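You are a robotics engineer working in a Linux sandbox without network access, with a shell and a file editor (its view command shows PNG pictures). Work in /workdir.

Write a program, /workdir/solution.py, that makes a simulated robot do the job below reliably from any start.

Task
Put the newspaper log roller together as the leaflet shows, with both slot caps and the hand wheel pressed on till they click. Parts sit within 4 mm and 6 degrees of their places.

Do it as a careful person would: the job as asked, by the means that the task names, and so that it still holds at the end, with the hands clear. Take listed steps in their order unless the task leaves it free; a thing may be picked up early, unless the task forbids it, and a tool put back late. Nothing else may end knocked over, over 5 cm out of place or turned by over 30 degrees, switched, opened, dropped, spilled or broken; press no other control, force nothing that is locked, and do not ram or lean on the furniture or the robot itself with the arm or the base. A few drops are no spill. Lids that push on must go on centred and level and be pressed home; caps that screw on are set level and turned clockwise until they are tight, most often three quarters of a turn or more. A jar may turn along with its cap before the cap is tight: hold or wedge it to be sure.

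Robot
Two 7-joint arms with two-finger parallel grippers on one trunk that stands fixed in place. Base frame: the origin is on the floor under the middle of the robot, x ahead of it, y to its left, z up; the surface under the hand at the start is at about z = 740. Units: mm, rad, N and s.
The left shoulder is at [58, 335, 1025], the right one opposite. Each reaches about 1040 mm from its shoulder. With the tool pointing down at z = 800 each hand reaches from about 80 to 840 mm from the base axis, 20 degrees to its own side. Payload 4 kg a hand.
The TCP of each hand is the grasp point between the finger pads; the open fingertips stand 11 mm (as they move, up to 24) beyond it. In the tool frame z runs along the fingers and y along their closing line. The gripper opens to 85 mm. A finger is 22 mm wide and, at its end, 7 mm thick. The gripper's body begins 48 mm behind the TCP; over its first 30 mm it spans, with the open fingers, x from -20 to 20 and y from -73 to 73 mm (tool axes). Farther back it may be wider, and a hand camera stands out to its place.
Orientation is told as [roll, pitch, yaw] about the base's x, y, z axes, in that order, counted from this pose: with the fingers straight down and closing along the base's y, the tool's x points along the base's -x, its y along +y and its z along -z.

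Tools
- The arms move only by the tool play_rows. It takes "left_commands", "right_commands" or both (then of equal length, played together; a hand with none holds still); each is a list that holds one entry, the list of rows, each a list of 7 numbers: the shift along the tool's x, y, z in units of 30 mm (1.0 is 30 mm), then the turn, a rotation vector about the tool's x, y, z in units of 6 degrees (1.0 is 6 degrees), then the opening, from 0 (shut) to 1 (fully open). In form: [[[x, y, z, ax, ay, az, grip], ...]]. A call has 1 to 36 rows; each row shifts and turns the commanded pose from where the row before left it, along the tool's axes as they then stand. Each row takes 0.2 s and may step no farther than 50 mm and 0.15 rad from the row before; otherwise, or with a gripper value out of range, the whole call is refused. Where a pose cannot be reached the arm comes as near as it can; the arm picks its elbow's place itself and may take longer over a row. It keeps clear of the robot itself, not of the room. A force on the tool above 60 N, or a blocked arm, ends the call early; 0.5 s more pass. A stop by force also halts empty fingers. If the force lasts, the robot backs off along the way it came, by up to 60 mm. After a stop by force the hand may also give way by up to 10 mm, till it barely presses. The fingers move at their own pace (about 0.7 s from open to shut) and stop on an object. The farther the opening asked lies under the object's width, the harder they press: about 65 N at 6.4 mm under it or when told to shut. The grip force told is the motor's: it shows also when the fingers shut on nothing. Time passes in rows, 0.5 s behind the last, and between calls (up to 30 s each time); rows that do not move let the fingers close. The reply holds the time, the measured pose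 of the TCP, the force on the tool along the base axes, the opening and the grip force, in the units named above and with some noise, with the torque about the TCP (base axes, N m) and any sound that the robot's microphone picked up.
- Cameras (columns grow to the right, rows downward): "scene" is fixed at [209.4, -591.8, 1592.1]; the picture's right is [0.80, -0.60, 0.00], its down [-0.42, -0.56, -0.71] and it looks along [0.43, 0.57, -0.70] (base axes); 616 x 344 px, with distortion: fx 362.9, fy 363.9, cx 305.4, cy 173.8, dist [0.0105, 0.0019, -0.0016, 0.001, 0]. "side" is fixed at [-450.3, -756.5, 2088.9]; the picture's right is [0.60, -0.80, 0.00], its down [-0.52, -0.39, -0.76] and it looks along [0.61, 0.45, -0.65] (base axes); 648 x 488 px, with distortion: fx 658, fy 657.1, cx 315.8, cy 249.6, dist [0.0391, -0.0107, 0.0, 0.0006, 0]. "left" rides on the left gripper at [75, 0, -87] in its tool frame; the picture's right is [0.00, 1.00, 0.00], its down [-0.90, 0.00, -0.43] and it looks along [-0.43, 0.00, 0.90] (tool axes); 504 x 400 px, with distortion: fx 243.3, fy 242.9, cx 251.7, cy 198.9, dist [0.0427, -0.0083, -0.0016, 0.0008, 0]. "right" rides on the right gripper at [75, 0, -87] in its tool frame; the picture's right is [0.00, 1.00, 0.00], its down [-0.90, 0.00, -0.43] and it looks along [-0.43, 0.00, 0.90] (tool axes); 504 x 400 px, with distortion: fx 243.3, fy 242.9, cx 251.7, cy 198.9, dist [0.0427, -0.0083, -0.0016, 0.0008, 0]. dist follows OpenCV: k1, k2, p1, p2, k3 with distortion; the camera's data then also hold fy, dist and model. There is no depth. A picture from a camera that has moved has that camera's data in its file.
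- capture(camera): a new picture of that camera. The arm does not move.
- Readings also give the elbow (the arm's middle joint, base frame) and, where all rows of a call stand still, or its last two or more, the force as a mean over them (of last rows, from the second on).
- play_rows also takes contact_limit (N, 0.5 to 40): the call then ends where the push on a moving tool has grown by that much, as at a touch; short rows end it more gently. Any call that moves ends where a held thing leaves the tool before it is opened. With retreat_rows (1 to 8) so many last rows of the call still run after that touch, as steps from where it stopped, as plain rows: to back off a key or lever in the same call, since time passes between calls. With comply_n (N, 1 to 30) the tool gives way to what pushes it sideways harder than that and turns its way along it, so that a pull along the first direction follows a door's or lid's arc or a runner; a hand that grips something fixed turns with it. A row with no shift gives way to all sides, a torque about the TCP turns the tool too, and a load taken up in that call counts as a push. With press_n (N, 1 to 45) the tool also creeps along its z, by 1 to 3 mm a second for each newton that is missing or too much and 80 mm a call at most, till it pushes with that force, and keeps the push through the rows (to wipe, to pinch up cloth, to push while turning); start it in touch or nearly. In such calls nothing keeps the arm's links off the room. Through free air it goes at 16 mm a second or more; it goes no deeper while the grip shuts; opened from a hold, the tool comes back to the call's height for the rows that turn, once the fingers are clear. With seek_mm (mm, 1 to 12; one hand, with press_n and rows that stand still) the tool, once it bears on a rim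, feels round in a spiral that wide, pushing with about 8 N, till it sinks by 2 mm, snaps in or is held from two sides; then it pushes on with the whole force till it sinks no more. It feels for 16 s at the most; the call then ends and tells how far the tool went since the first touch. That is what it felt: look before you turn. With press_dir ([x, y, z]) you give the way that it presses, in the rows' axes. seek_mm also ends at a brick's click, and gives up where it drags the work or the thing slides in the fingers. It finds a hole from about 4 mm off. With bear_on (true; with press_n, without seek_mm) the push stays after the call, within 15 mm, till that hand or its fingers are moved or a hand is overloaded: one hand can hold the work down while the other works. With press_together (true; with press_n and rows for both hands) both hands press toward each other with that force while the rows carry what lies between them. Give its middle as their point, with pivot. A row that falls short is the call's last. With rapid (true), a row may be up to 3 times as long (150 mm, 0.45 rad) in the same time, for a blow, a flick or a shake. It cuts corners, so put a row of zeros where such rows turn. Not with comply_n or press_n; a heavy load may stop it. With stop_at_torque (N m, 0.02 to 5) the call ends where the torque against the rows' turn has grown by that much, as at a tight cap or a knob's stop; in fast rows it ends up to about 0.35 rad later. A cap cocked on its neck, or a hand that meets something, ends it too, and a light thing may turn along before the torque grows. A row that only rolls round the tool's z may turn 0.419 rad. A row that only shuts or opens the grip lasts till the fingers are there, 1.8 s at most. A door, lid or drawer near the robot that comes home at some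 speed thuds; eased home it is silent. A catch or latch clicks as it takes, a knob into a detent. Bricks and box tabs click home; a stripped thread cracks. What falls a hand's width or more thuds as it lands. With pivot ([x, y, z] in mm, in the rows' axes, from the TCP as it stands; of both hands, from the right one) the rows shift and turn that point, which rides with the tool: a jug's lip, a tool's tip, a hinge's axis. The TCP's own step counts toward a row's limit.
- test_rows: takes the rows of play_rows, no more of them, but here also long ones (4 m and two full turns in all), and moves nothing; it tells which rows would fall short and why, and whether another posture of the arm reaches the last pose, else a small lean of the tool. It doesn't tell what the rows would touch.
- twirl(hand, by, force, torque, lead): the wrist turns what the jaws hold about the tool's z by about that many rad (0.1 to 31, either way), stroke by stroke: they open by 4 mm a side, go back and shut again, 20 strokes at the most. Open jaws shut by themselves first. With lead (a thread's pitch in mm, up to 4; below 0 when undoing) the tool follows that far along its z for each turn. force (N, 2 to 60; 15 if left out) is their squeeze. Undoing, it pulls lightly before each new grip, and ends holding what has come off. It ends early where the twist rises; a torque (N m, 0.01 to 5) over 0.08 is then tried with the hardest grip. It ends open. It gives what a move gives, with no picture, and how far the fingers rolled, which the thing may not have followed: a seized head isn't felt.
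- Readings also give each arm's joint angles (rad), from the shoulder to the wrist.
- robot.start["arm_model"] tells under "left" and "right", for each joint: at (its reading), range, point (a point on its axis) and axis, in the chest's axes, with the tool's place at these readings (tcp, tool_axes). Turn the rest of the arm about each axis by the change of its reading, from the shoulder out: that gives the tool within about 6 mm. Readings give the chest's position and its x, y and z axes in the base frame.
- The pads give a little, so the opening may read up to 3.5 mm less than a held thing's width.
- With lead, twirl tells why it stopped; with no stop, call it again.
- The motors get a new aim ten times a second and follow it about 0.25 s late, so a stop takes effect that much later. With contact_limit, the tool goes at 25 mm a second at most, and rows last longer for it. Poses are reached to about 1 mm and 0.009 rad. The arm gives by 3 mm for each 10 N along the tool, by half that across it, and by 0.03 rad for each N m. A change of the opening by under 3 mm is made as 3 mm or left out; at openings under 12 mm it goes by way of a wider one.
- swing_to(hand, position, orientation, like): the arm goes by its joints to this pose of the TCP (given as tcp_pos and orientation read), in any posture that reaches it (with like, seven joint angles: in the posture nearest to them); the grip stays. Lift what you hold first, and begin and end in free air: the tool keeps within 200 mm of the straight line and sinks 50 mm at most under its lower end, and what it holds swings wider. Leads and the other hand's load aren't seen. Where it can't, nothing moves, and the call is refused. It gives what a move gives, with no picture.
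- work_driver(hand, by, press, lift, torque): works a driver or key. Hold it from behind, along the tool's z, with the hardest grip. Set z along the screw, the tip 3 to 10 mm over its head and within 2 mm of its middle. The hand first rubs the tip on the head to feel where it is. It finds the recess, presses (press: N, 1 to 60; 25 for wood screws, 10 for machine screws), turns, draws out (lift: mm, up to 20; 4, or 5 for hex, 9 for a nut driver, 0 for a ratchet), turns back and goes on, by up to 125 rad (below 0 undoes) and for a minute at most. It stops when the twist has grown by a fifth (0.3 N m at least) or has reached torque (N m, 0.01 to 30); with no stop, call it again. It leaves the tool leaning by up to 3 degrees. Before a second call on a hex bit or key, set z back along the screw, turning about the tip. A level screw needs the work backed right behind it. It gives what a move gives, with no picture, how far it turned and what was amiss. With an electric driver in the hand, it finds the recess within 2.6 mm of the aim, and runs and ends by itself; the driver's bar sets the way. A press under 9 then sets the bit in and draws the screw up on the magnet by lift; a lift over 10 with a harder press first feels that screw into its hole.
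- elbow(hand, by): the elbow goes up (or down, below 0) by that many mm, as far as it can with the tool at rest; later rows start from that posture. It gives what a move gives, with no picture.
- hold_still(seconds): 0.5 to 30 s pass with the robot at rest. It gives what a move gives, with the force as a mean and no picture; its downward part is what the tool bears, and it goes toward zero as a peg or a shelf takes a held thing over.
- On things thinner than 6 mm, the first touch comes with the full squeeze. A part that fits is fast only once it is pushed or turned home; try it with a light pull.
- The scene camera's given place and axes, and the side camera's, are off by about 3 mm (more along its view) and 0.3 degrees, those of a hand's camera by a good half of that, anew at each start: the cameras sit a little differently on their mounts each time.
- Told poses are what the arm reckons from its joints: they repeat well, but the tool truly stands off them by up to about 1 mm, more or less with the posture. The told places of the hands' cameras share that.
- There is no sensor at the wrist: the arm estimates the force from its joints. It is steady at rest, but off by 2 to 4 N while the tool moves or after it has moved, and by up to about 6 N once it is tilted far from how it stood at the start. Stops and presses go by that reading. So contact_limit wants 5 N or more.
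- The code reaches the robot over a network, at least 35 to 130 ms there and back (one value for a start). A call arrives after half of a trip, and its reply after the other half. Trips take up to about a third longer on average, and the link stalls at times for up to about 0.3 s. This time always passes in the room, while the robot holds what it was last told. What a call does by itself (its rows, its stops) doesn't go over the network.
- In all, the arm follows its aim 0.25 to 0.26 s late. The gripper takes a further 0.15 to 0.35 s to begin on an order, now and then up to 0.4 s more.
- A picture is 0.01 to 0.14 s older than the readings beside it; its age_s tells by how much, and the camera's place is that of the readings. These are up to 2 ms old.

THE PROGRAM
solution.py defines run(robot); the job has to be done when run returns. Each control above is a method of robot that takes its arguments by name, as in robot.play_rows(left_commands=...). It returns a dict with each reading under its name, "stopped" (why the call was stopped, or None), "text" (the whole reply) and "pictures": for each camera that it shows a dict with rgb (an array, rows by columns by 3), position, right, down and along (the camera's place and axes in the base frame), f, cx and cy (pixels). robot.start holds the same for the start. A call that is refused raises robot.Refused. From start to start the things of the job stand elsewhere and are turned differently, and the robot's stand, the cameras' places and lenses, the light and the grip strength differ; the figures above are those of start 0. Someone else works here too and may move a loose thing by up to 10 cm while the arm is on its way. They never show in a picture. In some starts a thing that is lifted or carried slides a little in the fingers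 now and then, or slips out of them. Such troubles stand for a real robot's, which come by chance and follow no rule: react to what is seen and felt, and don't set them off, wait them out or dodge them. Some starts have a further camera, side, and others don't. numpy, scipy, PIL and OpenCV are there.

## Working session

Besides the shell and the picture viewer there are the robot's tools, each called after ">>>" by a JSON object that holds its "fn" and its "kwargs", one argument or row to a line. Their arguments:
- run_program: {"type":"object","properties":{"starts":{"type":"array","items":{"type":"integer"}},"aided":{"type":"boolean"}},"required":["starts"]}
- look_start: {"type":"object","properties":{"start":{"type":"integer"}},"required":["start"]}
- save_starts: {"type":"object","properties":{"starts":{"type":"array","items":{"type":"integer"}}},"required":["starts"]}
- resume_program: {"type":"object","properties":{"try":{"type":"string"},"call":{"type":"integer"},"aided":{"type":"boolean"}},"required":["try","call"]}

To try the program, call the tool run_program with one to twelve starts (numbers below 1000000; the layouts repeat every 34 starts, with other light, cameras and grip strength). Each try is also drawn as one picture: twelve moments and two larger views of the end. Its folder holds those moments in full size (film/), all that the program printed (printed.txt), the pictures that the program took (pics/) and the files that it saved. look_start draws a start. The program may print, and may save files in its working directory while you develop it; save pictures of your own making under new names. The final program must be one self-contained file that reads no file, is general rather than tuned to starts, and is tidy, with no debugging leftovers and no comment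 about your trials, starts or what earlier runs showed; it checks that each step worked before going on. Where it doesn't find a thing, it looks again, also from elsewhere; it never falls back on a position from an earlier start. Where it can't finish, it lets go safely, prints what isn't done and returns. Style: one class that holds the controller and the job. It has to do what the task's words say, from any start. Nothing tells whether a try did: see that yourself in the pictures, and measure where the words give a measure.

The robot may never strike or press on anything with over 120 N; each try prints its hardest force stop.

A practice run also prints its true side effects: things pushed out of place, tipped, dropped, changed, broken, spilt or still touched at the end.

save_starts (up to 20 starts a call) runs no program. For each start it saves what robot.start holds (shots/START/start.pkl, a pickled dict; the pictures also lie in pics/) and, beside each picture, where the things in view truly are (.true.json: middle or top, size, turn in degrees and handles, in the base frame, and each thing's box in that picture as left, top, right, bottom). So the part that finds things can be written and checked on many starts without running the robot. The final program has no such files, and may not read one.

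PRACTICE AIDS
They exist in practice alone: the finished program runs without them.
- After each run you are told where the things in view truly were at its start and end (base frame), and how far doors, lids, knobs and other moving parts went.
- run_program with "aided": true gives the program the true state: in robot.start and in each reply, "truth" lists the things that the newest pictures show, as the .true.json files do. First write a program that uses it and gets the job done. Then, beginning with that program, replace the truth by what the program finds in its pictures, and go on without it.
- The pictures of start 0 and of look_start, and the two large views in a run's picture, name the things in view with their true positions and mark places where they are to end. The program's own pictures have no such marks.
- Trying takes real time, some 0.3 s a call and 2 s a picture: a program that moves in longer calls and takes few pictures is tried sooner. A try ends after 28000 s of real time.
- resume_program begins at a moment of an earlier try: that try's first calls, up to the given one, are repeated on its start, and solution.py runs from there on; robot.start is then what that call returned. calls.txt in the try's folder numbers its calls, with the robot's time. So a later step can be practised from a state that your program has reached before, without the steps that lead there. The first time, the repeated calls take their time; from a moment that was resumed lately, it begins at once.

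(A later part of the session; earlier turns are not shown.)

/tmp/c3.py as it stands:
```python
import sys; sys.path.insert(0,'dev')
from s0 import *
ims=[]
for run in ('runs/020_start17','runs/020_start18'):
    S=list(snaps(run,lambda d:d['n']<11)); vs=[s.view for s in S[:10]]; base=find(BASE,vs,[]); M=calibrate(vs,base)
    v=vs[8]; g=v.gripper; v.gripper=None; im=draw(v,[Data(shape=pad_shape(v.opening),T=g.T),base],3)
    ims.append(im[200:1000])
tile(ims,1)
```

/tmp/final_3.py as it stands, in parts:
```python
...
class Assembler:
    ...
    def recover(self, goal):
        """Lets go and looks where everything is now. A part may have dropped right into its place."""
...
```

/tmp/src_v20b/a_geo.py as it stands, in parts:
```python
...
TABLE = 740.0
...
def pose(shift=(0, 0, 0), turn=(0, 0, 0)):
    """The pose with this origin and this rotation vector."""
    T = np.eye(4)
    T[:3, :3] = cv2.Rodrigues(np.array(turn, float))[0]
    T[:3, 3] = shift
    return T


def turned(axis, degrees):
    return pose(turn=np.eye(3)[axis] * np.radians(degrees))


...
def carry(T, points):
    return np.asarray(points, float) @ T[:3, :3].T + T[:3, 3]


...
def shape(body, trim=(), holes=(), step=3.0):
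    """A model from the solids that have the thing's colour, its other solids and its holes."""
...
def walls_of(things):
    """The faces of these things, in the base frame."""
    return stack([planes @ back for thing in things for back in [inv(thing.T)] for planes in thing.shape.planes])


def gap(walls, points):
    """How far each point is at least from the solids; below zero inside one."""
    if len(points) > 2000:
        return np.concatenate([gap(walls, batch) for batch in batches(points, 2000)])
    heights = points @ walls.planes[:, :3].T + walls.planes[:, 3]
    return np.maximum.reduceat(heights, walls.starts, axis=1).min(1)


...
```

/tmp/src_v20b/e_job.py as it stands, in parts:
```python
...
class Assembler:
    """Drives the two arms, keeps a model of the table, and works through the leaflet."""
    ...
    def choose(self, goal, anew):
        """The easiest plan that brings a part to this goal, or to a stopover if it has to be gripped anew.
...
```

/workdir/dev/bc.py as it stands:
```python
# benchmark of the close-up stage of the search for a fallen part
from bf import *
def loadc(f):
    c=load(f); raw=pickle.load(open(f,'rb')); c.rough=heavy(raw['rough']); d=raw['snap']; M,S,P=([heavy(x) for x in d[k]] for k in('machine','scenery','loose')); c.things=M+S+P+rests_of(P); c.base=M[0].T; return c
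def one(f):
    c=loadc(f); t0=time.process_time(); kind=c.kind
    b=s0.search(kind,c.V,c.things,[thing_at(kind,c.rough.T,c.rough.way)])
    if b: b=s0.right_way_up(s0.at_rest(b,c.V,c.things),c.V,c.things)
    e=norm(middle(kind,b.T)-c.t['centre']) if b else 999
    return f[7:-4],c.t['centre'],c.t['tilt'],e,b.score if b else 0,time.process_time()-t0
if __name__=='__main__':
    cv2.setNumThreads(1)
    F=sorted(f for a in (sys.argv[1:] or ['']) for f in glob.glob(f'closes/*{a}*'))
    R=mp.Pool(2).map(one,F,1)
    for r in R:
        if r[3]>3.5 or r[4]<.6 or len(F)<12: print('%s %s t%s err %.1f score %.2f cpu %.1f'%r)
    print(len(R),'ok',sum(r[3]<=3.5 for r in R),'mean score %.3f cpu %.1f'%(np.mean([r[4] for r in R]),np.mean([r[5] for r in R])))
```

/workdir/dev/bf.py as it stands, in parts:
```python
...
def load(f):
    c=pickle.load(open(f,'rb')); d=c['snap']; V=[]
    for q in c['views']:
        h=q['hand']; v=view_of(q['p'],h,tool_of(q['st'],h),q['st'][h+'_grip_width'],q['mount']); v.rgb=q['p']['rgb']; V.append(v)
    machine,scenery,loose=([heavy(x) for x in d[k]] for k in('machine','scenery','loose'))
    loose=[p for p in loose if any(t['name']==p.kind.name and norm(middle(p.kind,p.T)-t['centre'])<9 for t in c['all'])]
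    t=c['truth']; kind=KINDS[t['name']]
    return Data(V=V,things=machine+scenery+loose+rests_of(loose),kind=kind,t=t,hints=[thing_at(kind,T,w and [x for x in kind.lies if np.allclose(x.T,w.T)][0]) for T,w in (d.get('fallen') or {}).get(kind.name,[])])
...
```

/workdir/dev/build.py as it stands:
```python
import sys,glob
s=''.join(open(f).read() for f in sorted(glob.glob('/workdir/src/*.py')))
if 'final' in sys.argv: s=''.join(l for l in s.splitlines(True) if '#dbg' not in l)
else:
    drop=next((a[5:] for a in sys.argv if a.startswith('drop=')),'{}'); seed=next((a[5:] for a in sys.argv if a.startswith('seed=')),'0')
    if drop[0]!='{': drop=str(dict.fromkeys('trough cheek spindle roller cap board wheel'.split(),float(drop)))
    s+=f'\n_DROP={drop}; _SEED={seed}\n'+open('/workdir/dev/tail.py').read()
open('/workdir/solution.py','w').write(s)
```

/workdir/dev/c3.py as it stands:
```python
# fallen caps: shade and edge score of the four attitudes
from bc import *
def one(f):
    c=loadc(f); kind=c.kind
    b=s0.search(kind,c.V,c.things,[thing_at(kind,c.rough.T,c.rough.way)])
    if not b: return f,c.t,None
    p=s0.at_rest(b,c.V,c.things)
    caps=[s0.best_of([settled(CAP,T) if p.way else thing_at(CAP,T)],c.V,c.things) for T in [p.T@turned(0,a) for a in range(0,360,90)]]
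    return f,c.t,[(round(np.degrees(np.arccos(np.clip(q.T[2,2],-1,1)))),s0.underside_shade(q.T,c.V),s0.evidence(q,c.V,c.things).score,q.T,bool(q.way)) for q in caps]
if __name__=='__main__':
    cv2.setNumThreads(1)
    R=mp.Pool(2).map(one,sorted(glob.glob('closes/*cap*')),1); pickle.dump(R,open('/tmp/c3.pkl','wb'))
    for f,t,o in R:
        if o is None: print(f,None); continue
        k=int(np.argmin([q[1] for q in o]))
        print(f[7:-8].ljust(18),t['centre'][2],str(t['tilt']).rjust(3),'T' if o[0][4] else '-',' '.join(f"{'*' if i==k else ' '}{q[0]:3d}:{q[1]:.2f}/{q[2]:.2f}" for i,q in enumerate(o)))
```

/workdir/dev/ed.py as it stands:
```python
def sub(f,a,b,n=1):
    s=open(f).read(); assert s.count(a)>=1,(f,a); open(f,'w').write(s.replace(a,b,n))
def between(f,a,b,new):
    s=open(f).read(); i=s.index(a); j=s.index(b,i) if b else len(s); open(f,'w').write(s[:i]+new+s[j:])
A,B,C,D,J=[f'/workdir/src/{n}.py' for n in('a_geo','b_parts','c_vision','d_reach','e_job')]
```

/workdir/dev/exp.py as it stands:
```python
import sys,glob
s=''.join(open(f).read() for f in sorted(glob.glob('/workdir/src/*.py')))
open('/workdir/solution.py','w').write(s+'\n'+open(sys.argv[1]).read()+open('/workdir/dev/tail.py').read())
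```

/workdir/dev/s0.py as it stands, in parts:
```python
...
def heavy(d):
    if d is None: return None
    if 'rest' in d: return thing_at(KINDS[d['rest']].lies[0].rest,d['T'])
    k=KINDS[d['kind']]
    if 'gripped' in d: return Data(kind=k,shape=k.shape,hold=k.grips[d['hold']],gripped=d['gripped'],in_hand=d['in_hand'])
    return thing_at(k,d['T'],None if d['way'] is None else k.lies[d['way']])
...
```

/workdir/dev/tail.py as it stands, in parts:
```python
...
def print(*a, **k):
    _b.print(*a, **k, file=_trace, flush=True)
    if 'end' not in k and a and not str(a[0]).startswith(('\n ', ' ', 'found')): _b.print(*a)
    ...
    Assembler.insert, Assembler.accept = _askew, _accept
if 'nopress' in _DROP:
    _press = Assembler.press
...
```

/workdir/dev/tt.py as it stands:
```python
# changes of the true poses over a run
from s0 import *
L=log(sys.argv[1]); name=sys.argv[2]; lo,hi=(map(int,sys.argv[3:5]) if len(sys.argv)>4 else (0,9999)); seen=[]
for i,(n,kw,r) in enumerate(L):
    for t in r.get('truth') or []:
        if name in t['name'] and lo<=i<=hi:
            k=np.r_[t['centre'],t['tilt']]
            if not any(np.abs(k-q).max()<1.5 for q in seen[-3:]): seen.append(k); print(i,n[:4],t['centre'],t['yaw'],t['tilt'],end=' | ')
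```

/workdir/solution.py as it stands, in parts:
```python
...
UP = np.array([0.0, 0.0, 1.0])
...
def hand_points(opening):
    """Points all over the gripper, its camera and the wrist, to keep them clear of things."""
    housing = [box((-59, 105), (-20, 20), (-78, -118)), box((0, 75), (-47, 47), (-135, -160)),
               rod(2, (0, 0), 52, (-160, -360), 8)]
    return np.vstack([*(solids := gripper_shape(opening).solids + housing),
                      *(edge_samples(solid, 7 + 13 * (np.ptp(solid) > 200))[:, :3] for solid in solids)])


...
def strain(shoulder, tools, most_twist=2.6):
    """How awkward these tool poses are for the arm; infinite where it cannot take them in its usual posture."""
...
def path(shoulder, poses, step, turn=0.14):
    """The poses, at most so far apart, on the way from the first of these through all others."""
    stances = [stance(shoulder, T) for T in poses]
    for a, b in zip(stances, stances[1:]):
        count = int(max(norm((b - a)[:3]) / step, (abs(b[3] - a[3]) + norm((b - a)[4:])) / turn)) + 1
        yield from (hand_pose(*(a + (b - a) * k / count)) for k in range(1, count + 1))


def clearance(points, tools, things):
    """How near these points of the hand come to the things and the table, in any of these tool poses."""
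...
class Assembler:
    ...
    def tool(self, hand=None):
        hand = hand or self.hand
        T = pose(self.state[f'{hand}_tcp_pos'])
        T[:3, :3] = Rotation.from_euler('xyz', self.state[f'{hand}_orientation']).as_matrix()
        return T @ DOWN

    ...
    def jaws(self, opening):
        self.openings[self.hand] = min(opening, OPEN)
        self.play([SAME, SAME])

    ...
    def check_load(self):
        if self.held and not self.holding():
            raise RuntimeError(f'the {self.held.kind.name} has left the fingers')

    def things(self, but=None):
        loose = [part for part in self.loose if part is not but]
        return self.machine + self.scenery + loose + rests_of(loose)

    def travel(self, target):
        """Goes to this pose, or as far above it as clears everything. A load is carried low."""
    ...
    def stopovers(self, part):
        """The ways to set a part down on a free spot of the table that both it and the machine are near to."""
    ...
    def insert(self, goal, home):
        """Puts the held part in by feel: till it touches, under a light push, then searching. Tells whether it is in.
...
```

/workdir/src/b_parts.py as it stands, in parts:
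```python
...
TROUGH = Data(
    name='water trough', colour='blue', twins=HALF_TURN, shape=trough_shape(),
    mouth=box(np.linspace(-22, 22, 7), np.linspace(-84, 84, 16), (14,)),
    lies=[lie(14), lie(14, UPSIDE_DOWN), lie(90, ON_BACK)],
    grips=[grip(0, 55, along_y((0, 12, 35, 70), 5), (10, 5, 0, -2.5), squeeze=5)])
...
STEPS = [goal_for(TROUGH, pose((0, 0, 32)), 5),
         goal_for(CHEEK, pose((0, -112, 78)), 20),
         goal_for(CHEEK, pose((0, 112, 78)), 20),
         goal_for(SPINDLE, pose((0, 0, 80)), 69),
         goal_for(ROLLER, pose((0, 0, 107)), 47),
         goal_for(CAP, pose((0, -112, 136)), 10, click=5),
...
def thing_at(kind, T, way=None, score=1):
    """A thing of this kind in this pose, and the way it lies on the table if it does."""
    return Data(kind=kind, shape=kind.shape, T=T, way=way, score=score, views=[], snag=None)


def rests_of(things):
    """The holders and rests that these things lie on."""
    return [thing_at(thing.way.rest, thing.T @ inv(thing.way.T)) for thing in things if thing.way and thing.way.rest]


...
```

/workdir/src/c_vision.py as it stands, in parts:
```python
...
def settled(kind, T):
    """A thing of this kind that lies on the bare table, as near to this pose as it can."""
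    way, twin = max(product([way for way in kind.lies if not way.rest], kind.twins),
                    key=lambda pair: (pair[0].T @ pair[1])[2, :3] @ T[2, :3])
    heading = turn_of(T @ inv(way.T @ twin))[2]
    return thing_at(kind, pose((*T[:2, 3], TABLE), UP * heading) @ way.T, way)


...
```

```bash
cd /workdir && export OMP_NUM_THREADS=1 OPENBLAS_NUM_THREADS=1 && python3 - <<'EOF'
import pickle,numpy as np
for f,t,o in pickle.load(open('/tmp/t10.pkl','rb')):
    e=np.linalg.norm(o[0][:3,3]-t['centre'])
    if e>2.3: print(f,t['centre'],(o[0][:3,3]-t['centre']).round(1))
EOF
python3 dev/c3.py | egrep '024_start22_477|027_start39_306|055_start257_397'
```

```text
closes/025_start21_117_trough.pkl [641.0, -4.0, 778.0] [-0.7  0.6 -4.6]
closes/025_start21_64_trough.pkl [644.0, -4.0, 778.0] [-0.2 -2.  -4.8]
closes/025_start22_63_trough.pkl [664.0, 192.0, 754.0] [-1.6 -0.8 -3. ]
closes/036_start158_89_trough.pkl [638.0, 9.0, 778.0] [-2.1 -2.9 -5.6]
closes/044_start194_62_trough.pkl [650.0, 2.0, 777.0] [ 0.6  0.2 -2.5]
closes/056_start270_112_trough.pkl [639.0, 0.0, 772.0] [ 1.9 -0.4  1.3]
closes/056_start271_69_trough.pkl [640.0, 0.0, 772.0] [-0.7  1.7 -2.1]multiprocessing.pool.RemoteTraceback: 
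"""
Traceback (most recent call last):
  File "/workdir/dev/c3.py", line 9, in one
    return f,c.t,[(round(np.degrees(np.arccos(np.clip(q.T[2,2],-1,1)))),s0.underside_shade(q.T,c.V),s0.evidence(q,c.V,c.things).score,q.T,bool(q.way)) for q in caps]
                                                                        ^^^^^^^^^^^^^^^^^^
AttributeError: module 's0' has no attribute 'underside_shade'
"""

The above exception was the direct cause of the following exception:

Traceback (most recent call last):
  File "/workdir/dev/c3.py", line 12, in <module>
    R=mp.Pool(2).map(one,sorted(glob.glob('closes/*cap*')),1); pickle.dump(R,open('/tmp/c3.pkl','wb'))
AttributeError: module 's0' has no attribute 'underside_shade'
```

```bash
cd /workdir && export OMP_NUM_THREADS=1 OPENBLAS_NUM_THREADS=1 && python3 - <<'EOF'
import pickle,numpy as np
for f,t,o in pickle.load(open('/tmp/c3.pkl','rb')):
    if any(k in f for k in('024_start22_477','027_start39_306','055_start257_397')): print(f,t['centre'],t['tilt'],[(q[0],round(float(q[1]),2),round(float(q[2]),2)) for q in o])
EOF
sed -i 's/s0.underside_shade(q.T,c.V)/s0.mouth_shade(q,c.V)/' dev/c3.py; cp /tmp/c3.pkl /tmp/c3_old.pkl; python3 dev/c3.py | egrep '024_start22_477|027_start39_306|055_start257_397'
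python3 - <<'EOF'
import pickle,numpy as np
old={f:o for f,t,o in pickle.load(open('/tmp/c3_old.pkl','rb'))}
print(max(abs(a[1]-b[1]) for f,t,o in pickle.load(open('/tmp/c3.pkl','rb')) if f in old and o for a,b in zip(o,old[f])))
EOF
```

```text
closes/024_start22_477_cap.pkl [636.0, 186.0, 749.0] 90 [(0, 0.63, 0.72), (90, 0.89, 0.7), (180, 0.94, 0.7), (90, 0.61, 0.68)]
closes/027_start39_306_cap.pkl [587.0, -70.0, 758.0] 27 [(0, 0.63, 0.69), (90, 0.93, 0.6), (180, 0.73, 0.67), (90, 0.9, 0.59)]
024_start22_477    749.0  90 T    0:0.63/0.72   90:0.89/0.70  180:0.94/0.70 * 90:0.61/0.68
027_start39_306    758.0  27 T *  0:0.63/0.69   90:0.93/0.60  180:0.73/0.67   90:0.90/0.59
055_start257_397   876.0   0 -    1:0.63/0.89 * 92:0.54/0.83  179:0.98/0.88   88:0.86/0.81
0.0
```

```bash
cd /workdir && export OMP_NUM_THREADS=1 OPENBLAS_NUM_THREADS=1 && grep -n -m3 -A3 TROUBLE runs/055_start263/trace.txt | cut -c1-200; sed -n 58,72p runs/055_start263/calls.txt | cut -c1-150; ls runs/055_start263
```

```text
6: TROUBLE 93.2 None None 69.2 36
7-found [('cheek', [792.0, 345.0, 808.0], 0, 0.95), ('cheek', [767.0, 299.0, 808.0], 0, 0.93), ('wheel', [666.0, -505.0, 772.0], 0, 0.9), ('oller', [559.0, -353.0, 764.0], 0, 0.83), ('indle', [563.0, 
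8-
9-  183 water trough right 2.5 55 81 [  0. -12.  15.] [ 0. -0. -1.] skew 0 
--
25: TROUBLE 251.3 None None 20.3 117
26-found [('cheek', [792.0, 345.0, 808.0], 0, 0.87), ('wheel', [666.0, -504.0, 772.0], 0, 0.85), ('oller', [559.0, -353.0, 764.0], 0, 0.8), ('indle', [563.0, -298.0, 759.0], 0, 0.77), ('board', [822.0
27-
28-  350 side cheek right 7.5 12 38 [ 8.  0. 39.] [-0.81  0.    0.59] skew 0 STOPOVER
--
55: TROUBLE 499.7 None None 35.5 232
56-found [('wheel', [666.0, -504.0, 772.0], 0, 0.92), ('oller', [559.0, -354.0, 764.0], 0, 0.82), ('board', [822.0, 124.0, 746.0], 0, 0.98), ('t cap', [617.0, 140.0, 748.0], 0, 0.99), ('t cap', [509.0
57-
58-  601 winding spindle right 3.5 22 48 [  0. -20. -15.] [0. 0. 1.] skew 0 
58 140.0 s play_rows
59 140.1 s capture
60 143.0 s play_rows
61 143.1 s capture
62 146.7 s play_rows
63 146.8 s capture
64 165.4 s play_rows
65 170.9 s play_rows
66 171.0 s capture
67 174.3 s play_rows
68 174.4 s capture
69 177.8 s play_rows
70 177.9 s capture
71 181.2 s play_rows
72 183.2 s elbow
calls.txt
film
film.png
log.pkl
pics
printed.txt
snap.pkl
solution.py
trace.txt
```

```bash
cd /workdir && export OMP_NUM_THREADS=1 OPENBLAS_NUM_THREADS=1 && cat > dev/t14.py <<'EOF'
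# offline plan for a trough that lies upside down
from bc import *
c=loadc('closes/055_start263_66_trough.pkl'); raw=pickle.load(open('closes/055_start263_66_trough.pkl','rb'))['snap']
M,S,P=([heavy(x) for x in raw[k]] for k in('machine','scenery','loose'))
st=log('runs/055_start263')[0][2]
a=s0.Assembler(Data(start=st)); a.machine,a.scenery=M,S; P=[p for p in P if p.kind is not TROUGH]
base=M[0].T; step=STEPS[0]; goal=Data(**{**vars(step),'T':base@step.T,'way':base[:3,:3]@step.way})
a.nudge=lambda p:print('NUDGE')
rng=np.random.default_rng(0)
for k in range(int(sys.argv[1])):
    while True:
        T=pose((446,-114,TABLE) if k==0 else (rng.uniform(400,850),rng.uniform(-400,450),TABLE))@turned(2,rng.uniform(0,360))@TROUGH.lies[1].T
        if gap(walls_of(M+S+P+rests_of(P)),carry(T,TROUGH.shape.points)).min()>3: break
    part=thing_at(TROUGH,T,TROUGH.lies[1]); print(k,T[:3,3].round(),end=': '); t0=time.process_time()
    for leg in range(5):
        a.loose=P+[part]
        try: p=a.choose(goal,False)
        except RuntimeError as e: print(e); break
        lean=lambda T:round(np.degrees(np.arccos(-T[2,2])))
        print(f"[{p.hand[0]} c{p.cost:.0f} at{p.skewed[0][:3,3].round()} lean {lean(part.T@p.take)}/{lean(p.goal.T@p.twin@inv(p.gripped[0]))} -> {round(np.degrees(np.arccos(p.goal.T[2,2])))}]",end=' ')
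        if not p.goal.lie: break
        part=settled(TROUGH,p.goal.T)
    print('%.0fs'%(time.process_time()-t0))
EOF
python3 dev/t14.py 12
```

```text
0 [ 446. -114.  754.]: [r c10 at[  0.  13. -10.] lean 42/48 -> 90] [l c10 at[  0. -10.  16.] lean 48/42 -> 0] 13s
1 [415. 220. 754.]: [r c10 at[  0. -13. -10.] lean 42/48 -> 90] [l c12 at[ 0. 10. 16.] lean 48/42 -> 0] 12s
2 [702. 150. 754.]: [l c12 at[  0. -10. -12.] lean 30/60 -> 90] [l c12 at[ 0. 10. 16.] lean 48/42 -> 0] 10s
3 [573. 448. 754.]: [l c9 at[  0. -13. -10.] lean 42/48 -> 90] [l c13 at[ 0. 10. 16.] lean 48/42 -> 0] 10s
4 [683. 388. 754.]: [l c10 at[  0.  13. -10.] lean 42/48 -> 90] [l c13 at[ 0. 10. 16.] lean 48/42 -> 0] 10s
5 [679. 446. 754.]: [l c9 at[  0.  13. -10.] lean 42/48 -> 90] [l c13 at[ 0. 10. 16.] lean 48/42 -> 0] 10s
6 [638. 268. 754.]: [l c10 at[  0.  13. -10.] lean 42/48 -> 90] [l c12 at[  0. -10.  16.] lean 48/42 -> 0] 11s
7 [452. 220. 754.]: [l c10 at[  0. -13. -10.] lean 42/48 -> 90] [l c12 at[  0. -10.  16.] lean 48/42 -> 0] 15s
8 [842. 414. 754.]: [l c11 at[  0.  13. -10.] lean 42/48 -> 90] [l c13 at[ 0. 10. 16.] lean 48/42 -> 0] 9s
9 [599. 391. 754.]: [l c9 at[  0.  13. -10.] lean 42/48 -> 90] [l c12 at[  0. -10.  16.] lean 48/42 -> 0] 11s
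10 [729. 122. 754.]: [l c11 at[  0.  13. -10.] lean 42/48 -> 90] [l c12 at[  0. -10.  16.] lean 48/42 -> 0] 10s
11 [631. 390. 754.]: [l c10 at[  0. -13. -10.] lean 42/48 -> 90] [l c13 at[ 0. 10. 16.] lean 48/42 -> 0] 9s
```

```bash
cd /workdir && export OMP_NUM_THREADS=1 OPENBLAS_NUM_THREADS=1 && python3 dev/mkexp.py runs/055_start263 35 && cat >> /tmp/exp1.py <<'EOF'
_fit3=Assembler.fit_part
def _fit4(self,goal):
    if goal.kind is not TROUGH: raise RuntimeError('end of the experiment')
    self.recover(goal); _fit3(self,goal)
Assembler.fit_part=_fit4
EOF
python3 dev/exp.py /tmp/exp1.py && sed -n 33,38p runs/055_start263/calls.txt
```

```text
left 44 [('side cheek', array([792., 344., 808.])), ('side cheek', array([767., 298., 808.])), ('hand wheel', array([ 666., -504.,  772.])), ('pressure roller', array([ 559., -354.,  764.])), ('winding spindle', array([ 562., -298.,  759.])), ('feed board', array([822., 125., 746.])), ('slot cap', array([617., 141., 748.])), ('slot cap', array([510.,  96., 748.]))]
33 88.3 s play_rows
34 90.0 s play_rows
35 93.2 s play_rows
36 94.6 s play_rows
37 95.8 s play_rows
38 96.8 s play_rows
```

>>> {"fn": "resume_program", "kwargs": {
  "try": "055_start263",
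  "call": 35,
  "aided": true
}}

```text
start 263: the program ran to its end; ended at 304 s after 98 calls; force stops 0; side effects: none; picture: runs/058_start263/film.png
truly, at the start (base frame, mm): side cheek middle [792.0, 344.0, 808.0], turned -119.0 degrees; side cheek middle [767.0, 298.0, 808.0], turned -119.0 degrees; water trough middle [447.0, -88.0, 754.0], turned 129.0 degrees; feed board middle [822.0, 124.0, 746.0], turned 121.0 degrees; winding spindle middle [576.0, -298.0, 759.0], turned -94.0 degrees; pressure roller middle [559.0, -353.0, 764.0], turned -94.0 degrees; slot cap middle [617.0, 140.0, 748.0], turned -103.0 degrees; slot cap middle [510.0, 96.0, 748.0], turned 90.0 degrees; hand wheel middle [665.0, -504.0, 772.0], turned 28.0 degrees; shaft rest middle [561.0, -325.0, 752.0], turned -94.0 degrees; wheel rest middle [669.0, -510.0, 749.0], turned -62.0 degrees
truly, at the end (base frame, mm): side cheek middle [792.0, 344.0, 808.0], turned -119.0 degrees; side cheek middle [767.0, 298.0, 808.0], turned -119.0 degrees; water trough middle [640.0, -100.0, 772.0], turned 90.0 degrees; feed board middle [822.0, 124.0, 746.0], turned 121.0 degrees; winding spindle middle [576.0, -298.0, 759.0], turned -94.0 degrees; pressure roller middle [559.0, -353.0, 764.0], turned -94.0 degrees; slot cap middle [617.0, 140.0, 748.0], turned -103.0 degrees; slot cap middle [510.0, 96.0, 748.0], turned 90.0 degrees; hand wheel middle [665.0, -504.0, 772.0], turned 28.0 degrees; wheel rest middle [669.0, -510.0, 749.0], turned -62.0 degrees; shaft rest middle [561.0, -325.0, 752.0], turned -94.0 degrees
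Stopped: end of the experiment. Not done: fitting the side cheek, fitting the side cheek, fitting the winding spindle, fitting the pressure roller, fitting the slot cap, fitting the slot cap, fitting the feed board, fitting the hand wheel.
cpu 23.1 calls 99 pictures 27 MB 235
```

```bash
cd /workdir && grep -v '^found' runs/058_start263/trace.txt | cut -c1-170 | head -40; python3 dev/tt.py runs/058_start263 trough | tail -20
```

```text
  178 water trough left 9.3 55 81 [  0.  13. -10.] [ 0.   -0.67  0.74] skew 0 STOPOVER
   seen 0.87 0.87 [0.7 0. ]   seen 0.87 0.86 [0.2 0.1]
   load [ 0.7 -0.4 -1.3] [-0.   0.1  0. ] 0.57 drift [ 0.  0. -0.]
   load [-0.4 -0.5 -1. ] [-0.1  0.   0.1] 0.56 drift [ 0.  0. -0.]
   inserted True [ 0.7 -0.5  1.6] [-1.0, -1.5, -1.5] None
   eased [ 0.7 -0.5  1.6] [-1.0, -1.5, -1.5]

  232 water trough left 10.0 55 81 [ 0. 10. 16.] [ 0.   -0.67 -0.74] skew 0 
   seen 0.92 0.92 [2.8 1.2]   seen 0.9 0.88 [0.2 0.5]
   load [-2.5  0.5  3.6] [-0.2  0.3  0. ] 0.92 drift [-0.2 -0.2 -0.6]
   load [-2.7  0.4  2.8] [ 0.   0.2 -0.1] 0.9 drift [-0.2 -0.  -0.6]
   inserted True [-0.  -0.7 -0.1] [-1.3, -2.7, -0.4] None
   eased [-0.  -0.7 -0.1] [-1.3, -2.7, -0.4]
   sits [0.7 0.2] [-0.3 -0.5  0.2] 0.99 1.0
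 Traceback (most recent call last):
  File "solution.py", line 1834, in run
    self.fit_part(goal)
    ~~~~~~~~~~~~~^^^^^^
  File "solution.py", line 1872, in _fit4
    if goal.kind is not TROUGH: raise RuntimeError('end of the experiment')
                                ^^^^^^^^^^^^^^^^^^^^^^^^^^^^^^^^^^^^^^^^^^^
RuntimeError: end of the experiment

Stopped: end of the experiment. Not done: fitting the side cheek, fitting the side cheek, fitting the winding spindle, fitting the pressure roller, fitting the slot cap, 
cpu 23.1 calls 99 pictures 27 MB 235
0 star [446.0, -114.0, 754.0] 80.0 180 | 49 play [444.0, -115.0, 778.0] 79.0 180 | 50 play [379.0, -81.0, 871.0] 33.0 90 | 52 play [379.0, -81.0, 847.0] 103.0 90 | 55 play [380.0, -81.0, 831.0] 123.0 90 | 68 play [380.0, -80.0, 856.0] 147.0 90 | 69 play [639.0, -99.0, 806.0] 91.0 1 | 71 play [639.0, -99.0, 784.0] 91.0 1 | 74 play [640.0, -100.0, 772.0] 90.0 1 | 
```

View /workdir/runs/058_start263/film.png

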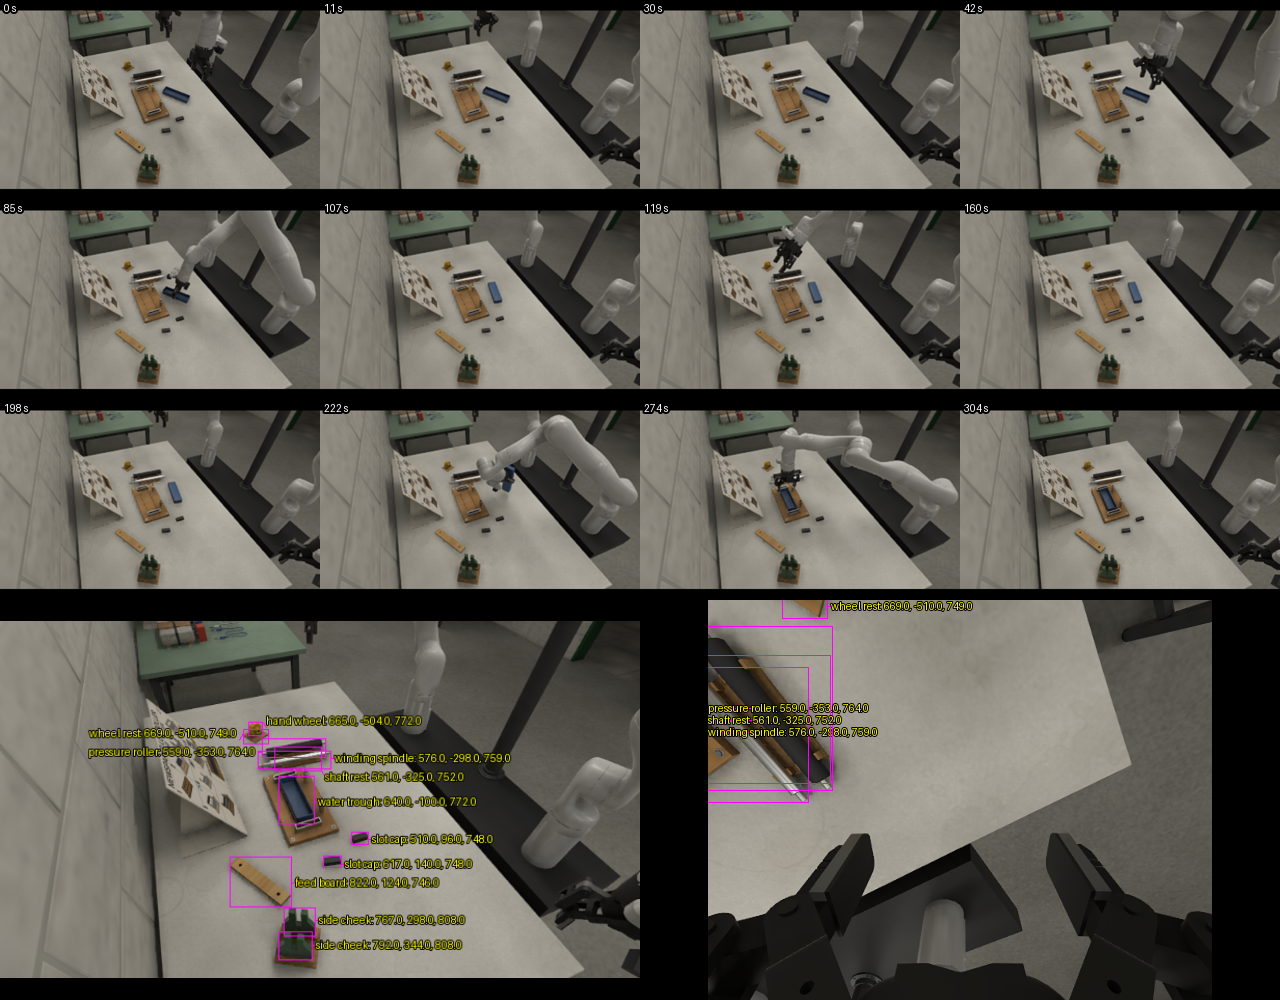

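```bash
cd /workdir && export OMP_NUM_THREADS=1 OPENBLAS_NUM_THREADS=1 && cat > /tmp/e2.py <<'EOF'
import sys; sys.path.insert(0,'/workdir/dev')
from ed import *
sub('/workdir/dev/tail.py',"if 'nopress' in _DROP:","""if 'tumble' in _DROP:
    # practice only: lets the trough fall while rolled about its length
    _place, _fitp = Assembler.place, Assembler.fit_part
    def _tumble(self, plan):
        if plan.goal.kind is not TROUGH or getattr(self, '_tumbled', 0): return _place(self, plan)
        self._tumbled = 1; rng = np.random.default_rng(int(abs(self.robot.start['left_tcp_pos'][0] * 1000)) + _SEED)
        spot = next(self.stopovers(thing_at(TROUGH, self.tool() @ self.held.in_hand))).T[:3, 3]
        for _ in range(300):
            T = pose(spot + UP * rng.uniform(35, 70)) @ turned(2, rng.uniform(0, 360)) @ turned(1, rng.choice([-1, 1]) * rng.uniform(*_DROP['tumble'])) @ inv(self.held.in_hand)
            if np.isfinite(strain(plan.shoulder, T)) and clearance(hand_points(85), [T], self.things()) > 8: break
        self.travel(T); self.jaws(85); print(' TUMBLED', (T @ self.held.in_hand)[:3, 3].round()); self.check_load()
    def _only(self, goal):
        if goal.kind is not TROUGH and _DROP.get('only'): raise RuntimeError('end')
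        _fitp(self, goal)
    Assembler.place, Assembler.fit_part = _tumble, _only
if 'nopress' in _DROP:""")
EOF
python3 /tmp/e2.py && python3 dev/build.py drop="{'tumble':(50,65),'only':1}" seed=1 && tail -3 solution.py | cut -c1-100; grep -n "^_DROP" solution.py
```

```text
    try: _run(rec)
    finally:
        import resource; print('cpu', round(_time.process_time() - t0, 1), 'calls', len(rec.log), 'p
1852:_DROP={'tumble':(50,65),'only':1}; _SEED=1
```

>>> {"fn": "run_program", "kwargs": {
  "starts": [272,273,274,275,276,277],
  "aided": true
}}

```text
start 272: the program ran to its end; ended at 305 s after 140 calls; force stops 0; side effects: none; picture: runs/059_start272/film.png
truly, at the start (base frame, mm): side cheek middle [817.0, 378.0, 808.0], turned -101.0 degrees; side cheek middle [807.0, 327.0, 808.0], turned -101.0 degrees; water trough middle [556.0, 241.0, 754.0], turned -3.0 degrees; feed board middle [442.0, 436.0, 746.0], turned -74.0 degrees; winding spindle middle [538.0, -191.0, 759.0], turned -101.0 degrees; pressure roller middle [514.0, -244.0, 764.0], turned -101.0 degrees; slot cap middle [689.0, 221.0, 748.0], turned 75.0 degrees; slot cap middle [429.0, 72.0, 748.0], turned -61.0 degrees; hand wheel middle [735.0, -398.0, 772.0], turned -11.0 degrees; shaft rest middle [520.0, -216.0, 752.0], turned -101.0 degrees; wheel rest middle [734.0, -405.0, 749.0], turned -101.0 degrees
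truly, at the end (base frame, mm): side cheek middle [817.0, 378.0, 808.0], turned -101.0 degrees; side cheek middle [807.0, 327.0, 808.0], turned -101.0 degrees; water trough middle [639.0, 0.0, 772.0], turned -90.0 degrees; feed board middle [442.0, 436.0, 746.0], turned -74.0 degrees; winding spindle middle [538.0, -191.0, 759.0], turned -101.0 degrees; pressure roller middle [514.0, -244.0, 764.0], turned -101.0 degrees; slot cap middle [689.0, 221.0, 748.0], turned 75.0 degrees; slot cap middle [429.0, 72.0, 748.0], turned -61.0 degrees; hand wheel middle [735.0, -398.0, 772.0], turned -11.0 degrees
the water trough has left the fingers; looking again
the water trough has left the fingers; looking again
Stopped: end. Not done: fitting the side cheek, fitting the side cheek, fitting the winding spindle, fitting the pressure roller, fitting the slot cap, fitting the slot cap, fitting the feed board, fitting the hand wheel.
cpu 72.2 calls 141 pictures 47 MB 299

start 273: the program ran to its end; ended at 346 s after 159 calls; force stops 0; side effects: none; picture: runs/059_start273/film.png
truly, at the start (base frame, mm): side cheek middle [741.0, 420.0, 808.0], turned -104.0 degrees; side cheek middle [729.0, 370.0, 808.0], turned -104.0 degrees; water trough middle [453.0, 8.0, 754.0], turned 52.0 degrees; feed board middle [806.0, 249.0, 746.0], turned 175.0 degrees; winding spindle middle [552.0, -230.0, 759.0], turned -92.0 degrees; pressure roller middle [537.0, -286.0, 764.0], turned -92.0 degrees; slot cap middle [483.0, 204.0, 748.0], turned -160.0 degrees; slot cap middle [505.0, 328.0, 748.0], turned -169.0 degrees; hand wheel middle [655.0, -387.0, 772.0], turned -29.0 degrees; shaft rest middle [538.0, -258.0, 752.0], turned -92.0 degrees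; wheel rest middle [652.0, -393.0, 749.0], turned -119.0 degrees; cheek holder middle [735.0, 395.0, 753.0], turned -104.0 degrees; leaflet middle [881.0, -112.0, 873.0], turned -84.0 degrees
truly, at the end (base frame, mm): side cheek middle [741.0, 420.0, 808.0], turned -104.0 degrees; side cheek middle [729.0, 370.0, 808.0], turned -104.0 degrees; water trough middle [640.0, 1.0, 772.0], turned 90.0 degrees; feed board middle [806.0, 249.0, 746.0], turned 175.0 degrees; winding spindle middle [552.0, -230.0, 759.0], turned -92.0 degrees; pressure roller middle [537.0, -286.0, 764.0], turned -92.0 degrees; slot cap middle [483.0, 204.0, 748.0], turned -160.0 degrees; slot cap middle [505.0, 328.0, 748.0], turned -169.0 degrees; hand wheel middle [655.0, -387.0, 772.0], turned -29.0 degrees; wheel rest middle [652.0, -393.0, 749.0], turned -119.0 degrees
the water trough has left the fingers; looking again
the water trough is no longer where it was; looking again
Stopped: end. Not done: fitting the side cheek, fitting the side cheek, fitting the winding spindle, fitting the pressure roller, fitting the slot cap, fitting the slot cap, fitting the feed board, fitting the hand wheel.
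cpu 62.1 calls 160 pictures 53 MB 279

start 274: the program ran to its end; ended at 233 s after 114 calls; force stops 0; side effects: none; picture: runs/059_start274/film.png
truly, at the start (base frame, mm): side cheek middle [786.0, 300.0, 808.0], turned -122.0 degrees; side cheek middle [758.0, 256.0, 808.0], turned -122.0 degrees; water trough middle [414.0, -5.0, 754.0], turned 116.0 degrees; feed board middle [386.0, 271.0, 746.0], turned 93.0 degrees; winding spindle middle [663.0, -295.0, 759.0], turned -85.0 degrees; pressure roller middle [655.0, -352.0, 764.0], turned -85.0 degrees; slot cap middle [693.0, 111.0, 748.0], turned -171.0 degrees; slot cap middle [518.0, 313.0, 748.0], turned -165.0 degrees; hand wheel middle [685.0, -514.0, 772.0], turned -33.0 degrees; shaft rest middle [653.0, -324.0, 752.0], turned -85.0 degrees
truly, at the end (base frame, mm): side cheek middle [786.0, 300.0, 808.0], turned -122.0 degrees; side cheek middle [758.0, 256.0, 808.0], turned -122.0 degrees; water trough middle [640.0, -100.0, 772.0], turned 90.0 degrees; feed board middle [386.0, 271.0, 746.0], turned 93.0 degrees; winding spindle middle [663.0, -295.0, 759.0], turned -85.0 degrees; pressure roller middle [655.0, -352.0, 764.0], turned -85.0 degrees; slot cap middle [693.0, 111.0, 748.0], turned -171.0 degrees; slot cap middle [518.0, 313.0, 748.0], turned -165.0 degrees; hand wheel middle [685.0, -514.0, 772.0], turned -33.0 degrees; wheel rest middle [681.0, -520.0, 749.0], turned -123.0 degrees
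the water trough has left the fingers; looking again
Stopped: end. Not done: fitting the side cheek, fitting the side cheek, fitting the winding spindle, fitting the pressure roller, fitting the slot cap, fitting the slot cap, fitting the feed board, fitting the hand wheel.
cpu 44.7 calls 115 pictures 36 MB 276

start 275: the program ran to its end; ended at 616 s after 272 calls; force stops 0; side effects: none; picture: runs/059_start275/film.png
truly, at the start (base frame, mm): side cheek middle [719.0, 363.0, 808.0], turned -113.0 degrees; side cheek middle [699.0, 315.0, 808.0], turned -113.0 degrees; water trough middle [442.0, 239.0, 754.0], turned 60.0 degrees; feed board middle [572.0, 446.0, 746.0], turned 173.0 degrees; winding spindle middle [659.0, -178.0, 759.0], turned -99.0 degrees; pressure roller middle [637.0, -231.0, 764.0], turned -99.0 degrees; slot cap middle [782.0, 180.0, 748.0], turned 85.0 degrees; slot cap middle [763.0, 559.0, 748.0], turned -177.0 degrees; hand wheel middle [562.0, -330.0, 772.0], turned -27.0 degrees; wheel rest middle [558.0, -337.0, 749.0], turned -117.0 degrees; shaft rest middle [642.0, -203.0, 752.0], turned -99.0 degrees
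truly, at the end (base frame, mm): side cheek middle [719.0, 363.0, 808.0], turned -113.0 degrees; side cheek middle [699.0, 315.0, 808.0], turned -113.0 degrees; water trough middle [640.0, 51.0, 772.0], turned -90.0 degrees; feed board middle [572.0, 446.0, 746.0], turned 173.0 degrees; winding spindle middle [659.0, -178.0, 759.0], turned -99.0 degrees; pressure roller middle [637.0, -231.0, 764.0], turned -99.0 degrees; slot cap middle [782.0, 180.0, 748.0], turned 85.0 degrees; slot cap middle [763.0, 559.0, 748.0], turned -177.0 degrees; hand wheel middle [562.0, -330.0, 772.0], turned -27.0 degrees; wheel rest middle [558.0, -337.0, 749.0], turned -117.0 degrees
the water trough is no longer where it was; looking again
the water trough has left the fingers; looking again
the water trough has left the fingers; looking again
the water trough has left the fingers; looking again
Stopped: end. Not done: fitting the side cheek, fitting the side cheek, fitting the winding spindle, fitting the pressure roller, fitting the slot cap, fitting the slot cap, fitting the feed board, fitting the hand wheel.
cpu 101.6 calls 273 pictures 88 MB 240

start 276: the program ran to its end; ended at 436 s after 208 calls; force stops 0; side effects: none; picture: runs/059_start276/film.png
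truly, at the start (base frame, mm): side cheek middle [692.0, 413.0, 808.0], turned -122.0 degrees; side cheek middle [664.0, 369.0, 808.0], turned -122.0 degrees; water trough middle [625.0, 208.0, 754.0], turned 6.0 degrees; feed board middle [756.0, 288.0, 746.0], turned 180.0 degrees; winding spindle middle [530.0, -198.0, 759.0], turned -104.0 degrees; pressure roller middle [504.0, -249.0, 764.0], turned -104.0 degrees; slot cap middle [793.0, 432.0, 748.0], turned 28.0 degrees; slot cap middle [498.0, 484.0, 748.0], turned 105.0 degrees; hand wheel middle [705.0, -405.0, 772.0], turned -17.0 degrees; shaft rest middle [510.0, -222.0, 752.0], turned -104.0 degrees; cheek holder middle [678.0, 391.0, 753.0], turned -122.0 degrees
truly, at the end (base frame, mm): side cheek middle [692.0, 413.0, 808.0], turned -122.0 degrees; side cheek middle [664.0, 369.0, 808.0], turned -122.0 degrees; water trough middle [640.0, 0.0, 772.0], turned -90.0 degrees; feed board middle [756.0, 288.0, 746.0], turned 180.0 degrees; winding spindle middle [530.0, -198.0, 759.0], turned -104.0 degrees; pressure roller middle [504.0, -249.0, 764.0], turned -104.0 degrees; slot cap middle [793.0, 432.0, 748.0], turned 28.0 degrees; slot cap middle [498.0, 484.0, 748.0], turned 105.0 degrees; hand wheel middle [705.0, -405.0, 772.0], turned -17.0 degrees
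the water trough has left the fingers; looking again
the water trough is no longer where it was; looking again
the water trough has left the fingers; looking again
Stopped: end. Not done: fitting the side cheek, fitting the side cheek, fitting the winding spindle, fitting the pressure roller, fitting the slot cap, fitting the slot cap, fitting the feed board, fitting the hand wheel.
cpu 65.3 calls 209 pictures 71 MB 240

start 277: the program ran to its end; ended at 251 s after 117 calls; force stops 0; side effects: none; picture: runs/059_start277/film.png
truly, at the start (base frame, mm): side cheek middle [666.0, 366.0, 808.0], turned -118.0 degrees; side cheek middle [642.0, 320.0, 808.0], turned -118.0 degrees; water trough middle [824.0, 113.0, 754.0], turned 95.0 degrees; feed board middle [543.0, 519.0, 746.0], turned -74.0 degrees; winding spindle middle [683.0, -166.0, 759.0], turned -104.0 degrees; pressure roller middle [656.0, -217.0, 764.0], turned -104.0 degrees; slot cap middle [775.0, 278.0, 748.0], turned 91.0 degrees; slot cap middle [482.0, 157.0, 748.0], turned -40.0 degrees; hand wheel middle [619.0, -325.0, 772.0], turned -24.0 degrees; shaft rest middle [663.0, -190.0, 752.0], turned -104.0 degrees; wheel rest middle [616.0, -331.0, 749.0], turned -114.0 degrees
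truly, at the end (base frame, mm): side cheek middle [666.0, 366.0, 808.0], turned -118.0 degrees; side cheek middle [642.0, 320.0, 808.0], turned -118.0 degrees; water trough middle [690.0, 50.0, 772.0], turned 90.0 degrees; feed board middle [543.0, 519.0, 746.0], turned -74.0 degrees; winding spindle middle [683.0, -166.0, 759.0], turned -104.0 degrees; pressure roller middle [656.0, -217.0, 764.0], turned -104.0 degrees; slot cap middle [775.0, 278.0, 748.0], turned 91.0 degrees; slot cap middle [482.0, 157.0, 748.0], turned -40.0 degrees; hand wheel middle [619.0, -325.0, 772.0], turned -24.0 degrees
the water trough has left the fingers; looking again
Stopped: end. Not done: fitting the side cheek, fitting the side cheek, fitting the winding spindle, fitting the pressure roller, fitting the slot cap, fitting the slot cap, fitting the feed board, fitting the hand wheel.
cpu 47.3 calls 118 pictures 35 MB 240
```

```bash
cd /workdir && export OMP_NUM_THREADS=1 OPENBLAS_NUM_THREADS=1 && for s in 272 273 274 275 276 277; do echo "== $s"; python3 dev/tt.py runs/059_start$s trough | sed 's/\.0//g; s/ play//g' | cut -c1-1100; echo; grep -E 'TROUBLE|TUMBLED|trough (left|right)|stroke|^found' runs/059_start$s/trace.txt | sed -E 's/^found.*(\(.rough[^)]*\)).*/found \1/' | cut -c1-130; done
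```

```text
== 272
0 star [556, 241, 754] -3 0 | 33 [556, 242, 780] -3 0 | 34 [620, 501, 816] 27 61 | 35 [626, 490, 754] 33 0 | 82 [626, 490, 779] 34 0 | 83 [639, 1, 775] -90 5 | 84 [639, 0, 772] -90 0 | 

found ('rough', [556.0, 241.0, 754.0], 0, 0.86)
  41 water trough left 3.0 55 81 [  0. -12.  15.] [ 0. -0. -1.] skew 0 
   seen 0.93 0.93 [0.8 0.8]   seen 0.92 0.96 [0.4 0.1] TUMBLED [620. 500. 815.]
 TROUBLE 88.8 None None 85.1 36
found ('rough', [626.0, 489.0, 754.0], 0, 0.74)
  164 water trough left 5.3 55 81 [  0. -12.  15.] [ 0. -0. -1.] skew 0 
 TROUBLE 184.3 None None 54.7 84
found ('rough', [640.0, 1.0, 772.0], None, 0.66)
== 273
0 star [453, 8, 754] 52 0 | 33 [452, 7, 778] 52 0 | 34 [380, -21, 797] 46 53 | 35 [388, -25, 754] 49 0 | 77 [456, -65, 754] 47 0 | 130 [457, -66, 779] 47 0 | 131 [640, -1, 810] 90 0 | 133 [640, 0, 782] 90 0 | 136 [641, 1, 772] 90 0 | 

found ('rough', [454.0, 7.0, 754.0], 0, 0.83)
  40 water trough right 2.3 55 81 [  0. -12.  15.] [ 0. -0. -1.] skew 0 
   seen 0.9 0.9 [0.8 0.8]   seen 0.93 0.97 [0.1 0. ] TUMBLED [380. -20. 798.]
 TROUBLE 96.3 None None 85.1 36
found ('rough', [389.0, -26.0, 754.0], 0, 0.73)
  184 water trough right 3.0 55 81 [  0. -12.  15.] [ 0. -0. -1.] skew 0 
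 TROUBLE 195.8 None None 82.1 79
found ('rough', [458.0, -67.0, 754.0], 0, 0.76)
  281 water trough right 2.4 55 81 [  0. -12.  15.] [ 0. -0. -1.] skew 0 
== 274
0 star [414, -5, 754] 116 0 | 33 [414, -5, 779] 116 0 | 34 [380, -1, 807] 133 57 | 35 [395, 17, 754] 134 0 | 82 [395, 17, 779] 134 0 | 83 [640, -100, 809] 90 0 | 85 [640, -99, 782] 90 0 | 90 [640, -100, 772] 90 0 | 

found ('rough', [414.0, -4.0, 754.0], 0, 0.91)
  44 water trough left 3.0 55 81 [ 0.  2. 15.] [ 0.   -0.21 -0.98] skew 0 
   seen 0.9 0.9 [0.6 0.2]   seen 0.93 0.97 [0.2 0. ] TUMBLED [380.   0. 807.]
 TROUBLE 92.8 None None 85.2 36
found ('rough', [396.0, 18.0, 754.0], 0, 0.65)
  168 water trough left 3.2 55 81 [ 0.  2. 15.] [ 0.   -0.21 -0.98] skew 0 
== 275
0 star [442, 239, 754] 60 0 | 27 [439, 244, 754] 60 0 | 28 [396, 318, 754] 59 0 | 67 [395, 318, 779] 60 0 | 68 [379, 259, 824] 68 55 | 69 [355, 268, 754] 60 0 | 120 [354, 267, 779] 60 0 | 121 [420, 118, 754] 82 0 | 171 [421, 118, 780] 82 0 | 172 [435, 87, 754] 86 0 | 222 [436, 87, 779] 86 0 | 223 [379, 81, 796] 0 1 | 225 [378, 80, 769] 0 0 | 228 [379, 81, 754] 0 0 | 242 [378, 81, 779] 0 0 | 243 [639, 51, 809] -90 0 | 245 [640, 50, 783] -90 0 | 248 [640, 51, 772] -90 0 | 

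found ('rough', [442.0, 239.0, 754.0], 0, 0.84)
  43 water trough right 3.2 55 81 [ 0. -2. 15.] [ 0.    0.21 -0.98] skew 0 
 TROUBLE 90.1 None None 81.1 30
found ('rough', [396.0, 318.0, 754.0], 0, 0.83)
  146 water trough right 4.1 55 81 [ 0. -2. 15.] [ 0.    0.21 -0.98] skew 0 
   seen 0.9 0.9 [0.3 1.1]   seen 0.91 0.96 [0.3 0. ] TUMBLED [380. 260. 824.]
 TROUBLE 180.3 None None 85.3 70
found ('rough', [356.0, 268.0, 754.0], 0, 0.86)
  254 water trough right 4.1 55 81 [ 0. -2. 15.] [ 0.    0.21 -0.98] skew 0 
 TROUBLE 291.9 stopped in row 11 (right hand): the held thing left the tool; the commanded pose is now the measured one None 49.9 
found ('rough', [421.0, 119.0, 754.0], 0, 0.85)
  365 water trough right 2.8 55 81 [ 0. -2. 15.] [ 0.    0.21 -0.98] skew 0 
 TROUBLE 398.0 stopped in row 6 (right hand): the held thing left the tool; the commanded pose is now the measured one None 49.9 1
found ('rough', [436.0, 87.0, 754.0], 0, 0.88)
  472 water trough right 0.6 55 81 [ 0.  0. 15.] [ 0. -0. -1.] skew 0 STOPOVER
  546 water trough left 3.1 55 81 [  0. -12.  15.] [ 0. -0. -1.] skew 0 
== 276
0 star [625, 208, 754] 6 0 | 32 [624, 208, 779] 6 0 | 33 [442, 262, 795] -140 57 | 34 [380, 200, 821] -140 56 | 35 [374, 201, 754] -144 0 | 77 [450, 202, 754] -144 0 | 129 [449, 203, 778] -144 0 | 130 [449, 125, 754] -124 0 | 179 [449, 125, 779] -124 0 | 180 [641, 1, 808] -90 0 | 182 [639, 0, 783] -89 0 | 185 [640, 0, 772] -90 0 | 

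found ('rough', [625.0, 209.0, 754.0], 0, 0.75)
  41 water trough left 2.5 55 81 [  0. -12.  15.] [ 0. -0. -1.] skew 0 
   seen 0.95 0.95 [0.8 1.8]   seen 0.95 0.95 [0.2 0.1] TUMBLED [380. 200. 821.]
 TROUBLE 94.2 None None 85.3 36
found ('rough', [374.0, 201.0, 754.0], 0, 0.8)
  165 water trough right 3.8 55 81 [  0. -12.  15.] [ 0. -0. -1.] skew 0 
 TROUBLE 184.8 None None 81.4 79
found ('rough', [450.0, 203.0, 754.0], 0, 0.83)
  261 water trough right 3.2 55 81 [  0. -12.  15.] [ 0. -0. -1.] skew 0 
 TROUBLE 293.9 stopped in row 7 (right hand): the held thing left the tool; the commanded pose is now the measured one None 49.7 1
found ('rough', [450.0, 125.0, 754.0], 0, 0.81)
  366 water trough right 2.7 55 81 [  0. -12.  15.] [ 0. -0. -1.] skew 0 
== 277
0 star [824, 113, 754] 95 0 | 33 [822, 112, 779] 95 0 | 34 [381, -40, 811] 141 53 | 35 [390, -26, 754] 133 0 | 88 [390, -26, 779] 133 0 | 89 [690, 49, 808] 90 0 | 91 [690, 50, 783] 90 0 | 94 [690, 50, 772] 90 0 | 

found ('rough', [824.0, 113.0, 754.0], 0, 0.76)
  39 water trough left 8.1 55 81 [ 0. -6. 24.] [ 0.    0.31 -0.95] skew 8 
   seen 0.91 0.91 [1.6 1.8]   seen 0.95 0.97 [0.6 0.2] TUMBLED [380. -40. 813.]
 TROUBLE 90.7 None None 85.1 36
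found ('rough', [389.0, -25.0, 754.0], 0, 0.85)
  179 water trough left 3.6 55 81 [ 0. -2. 15.] [ 0.    0.21 -0.98] skew 0 
```

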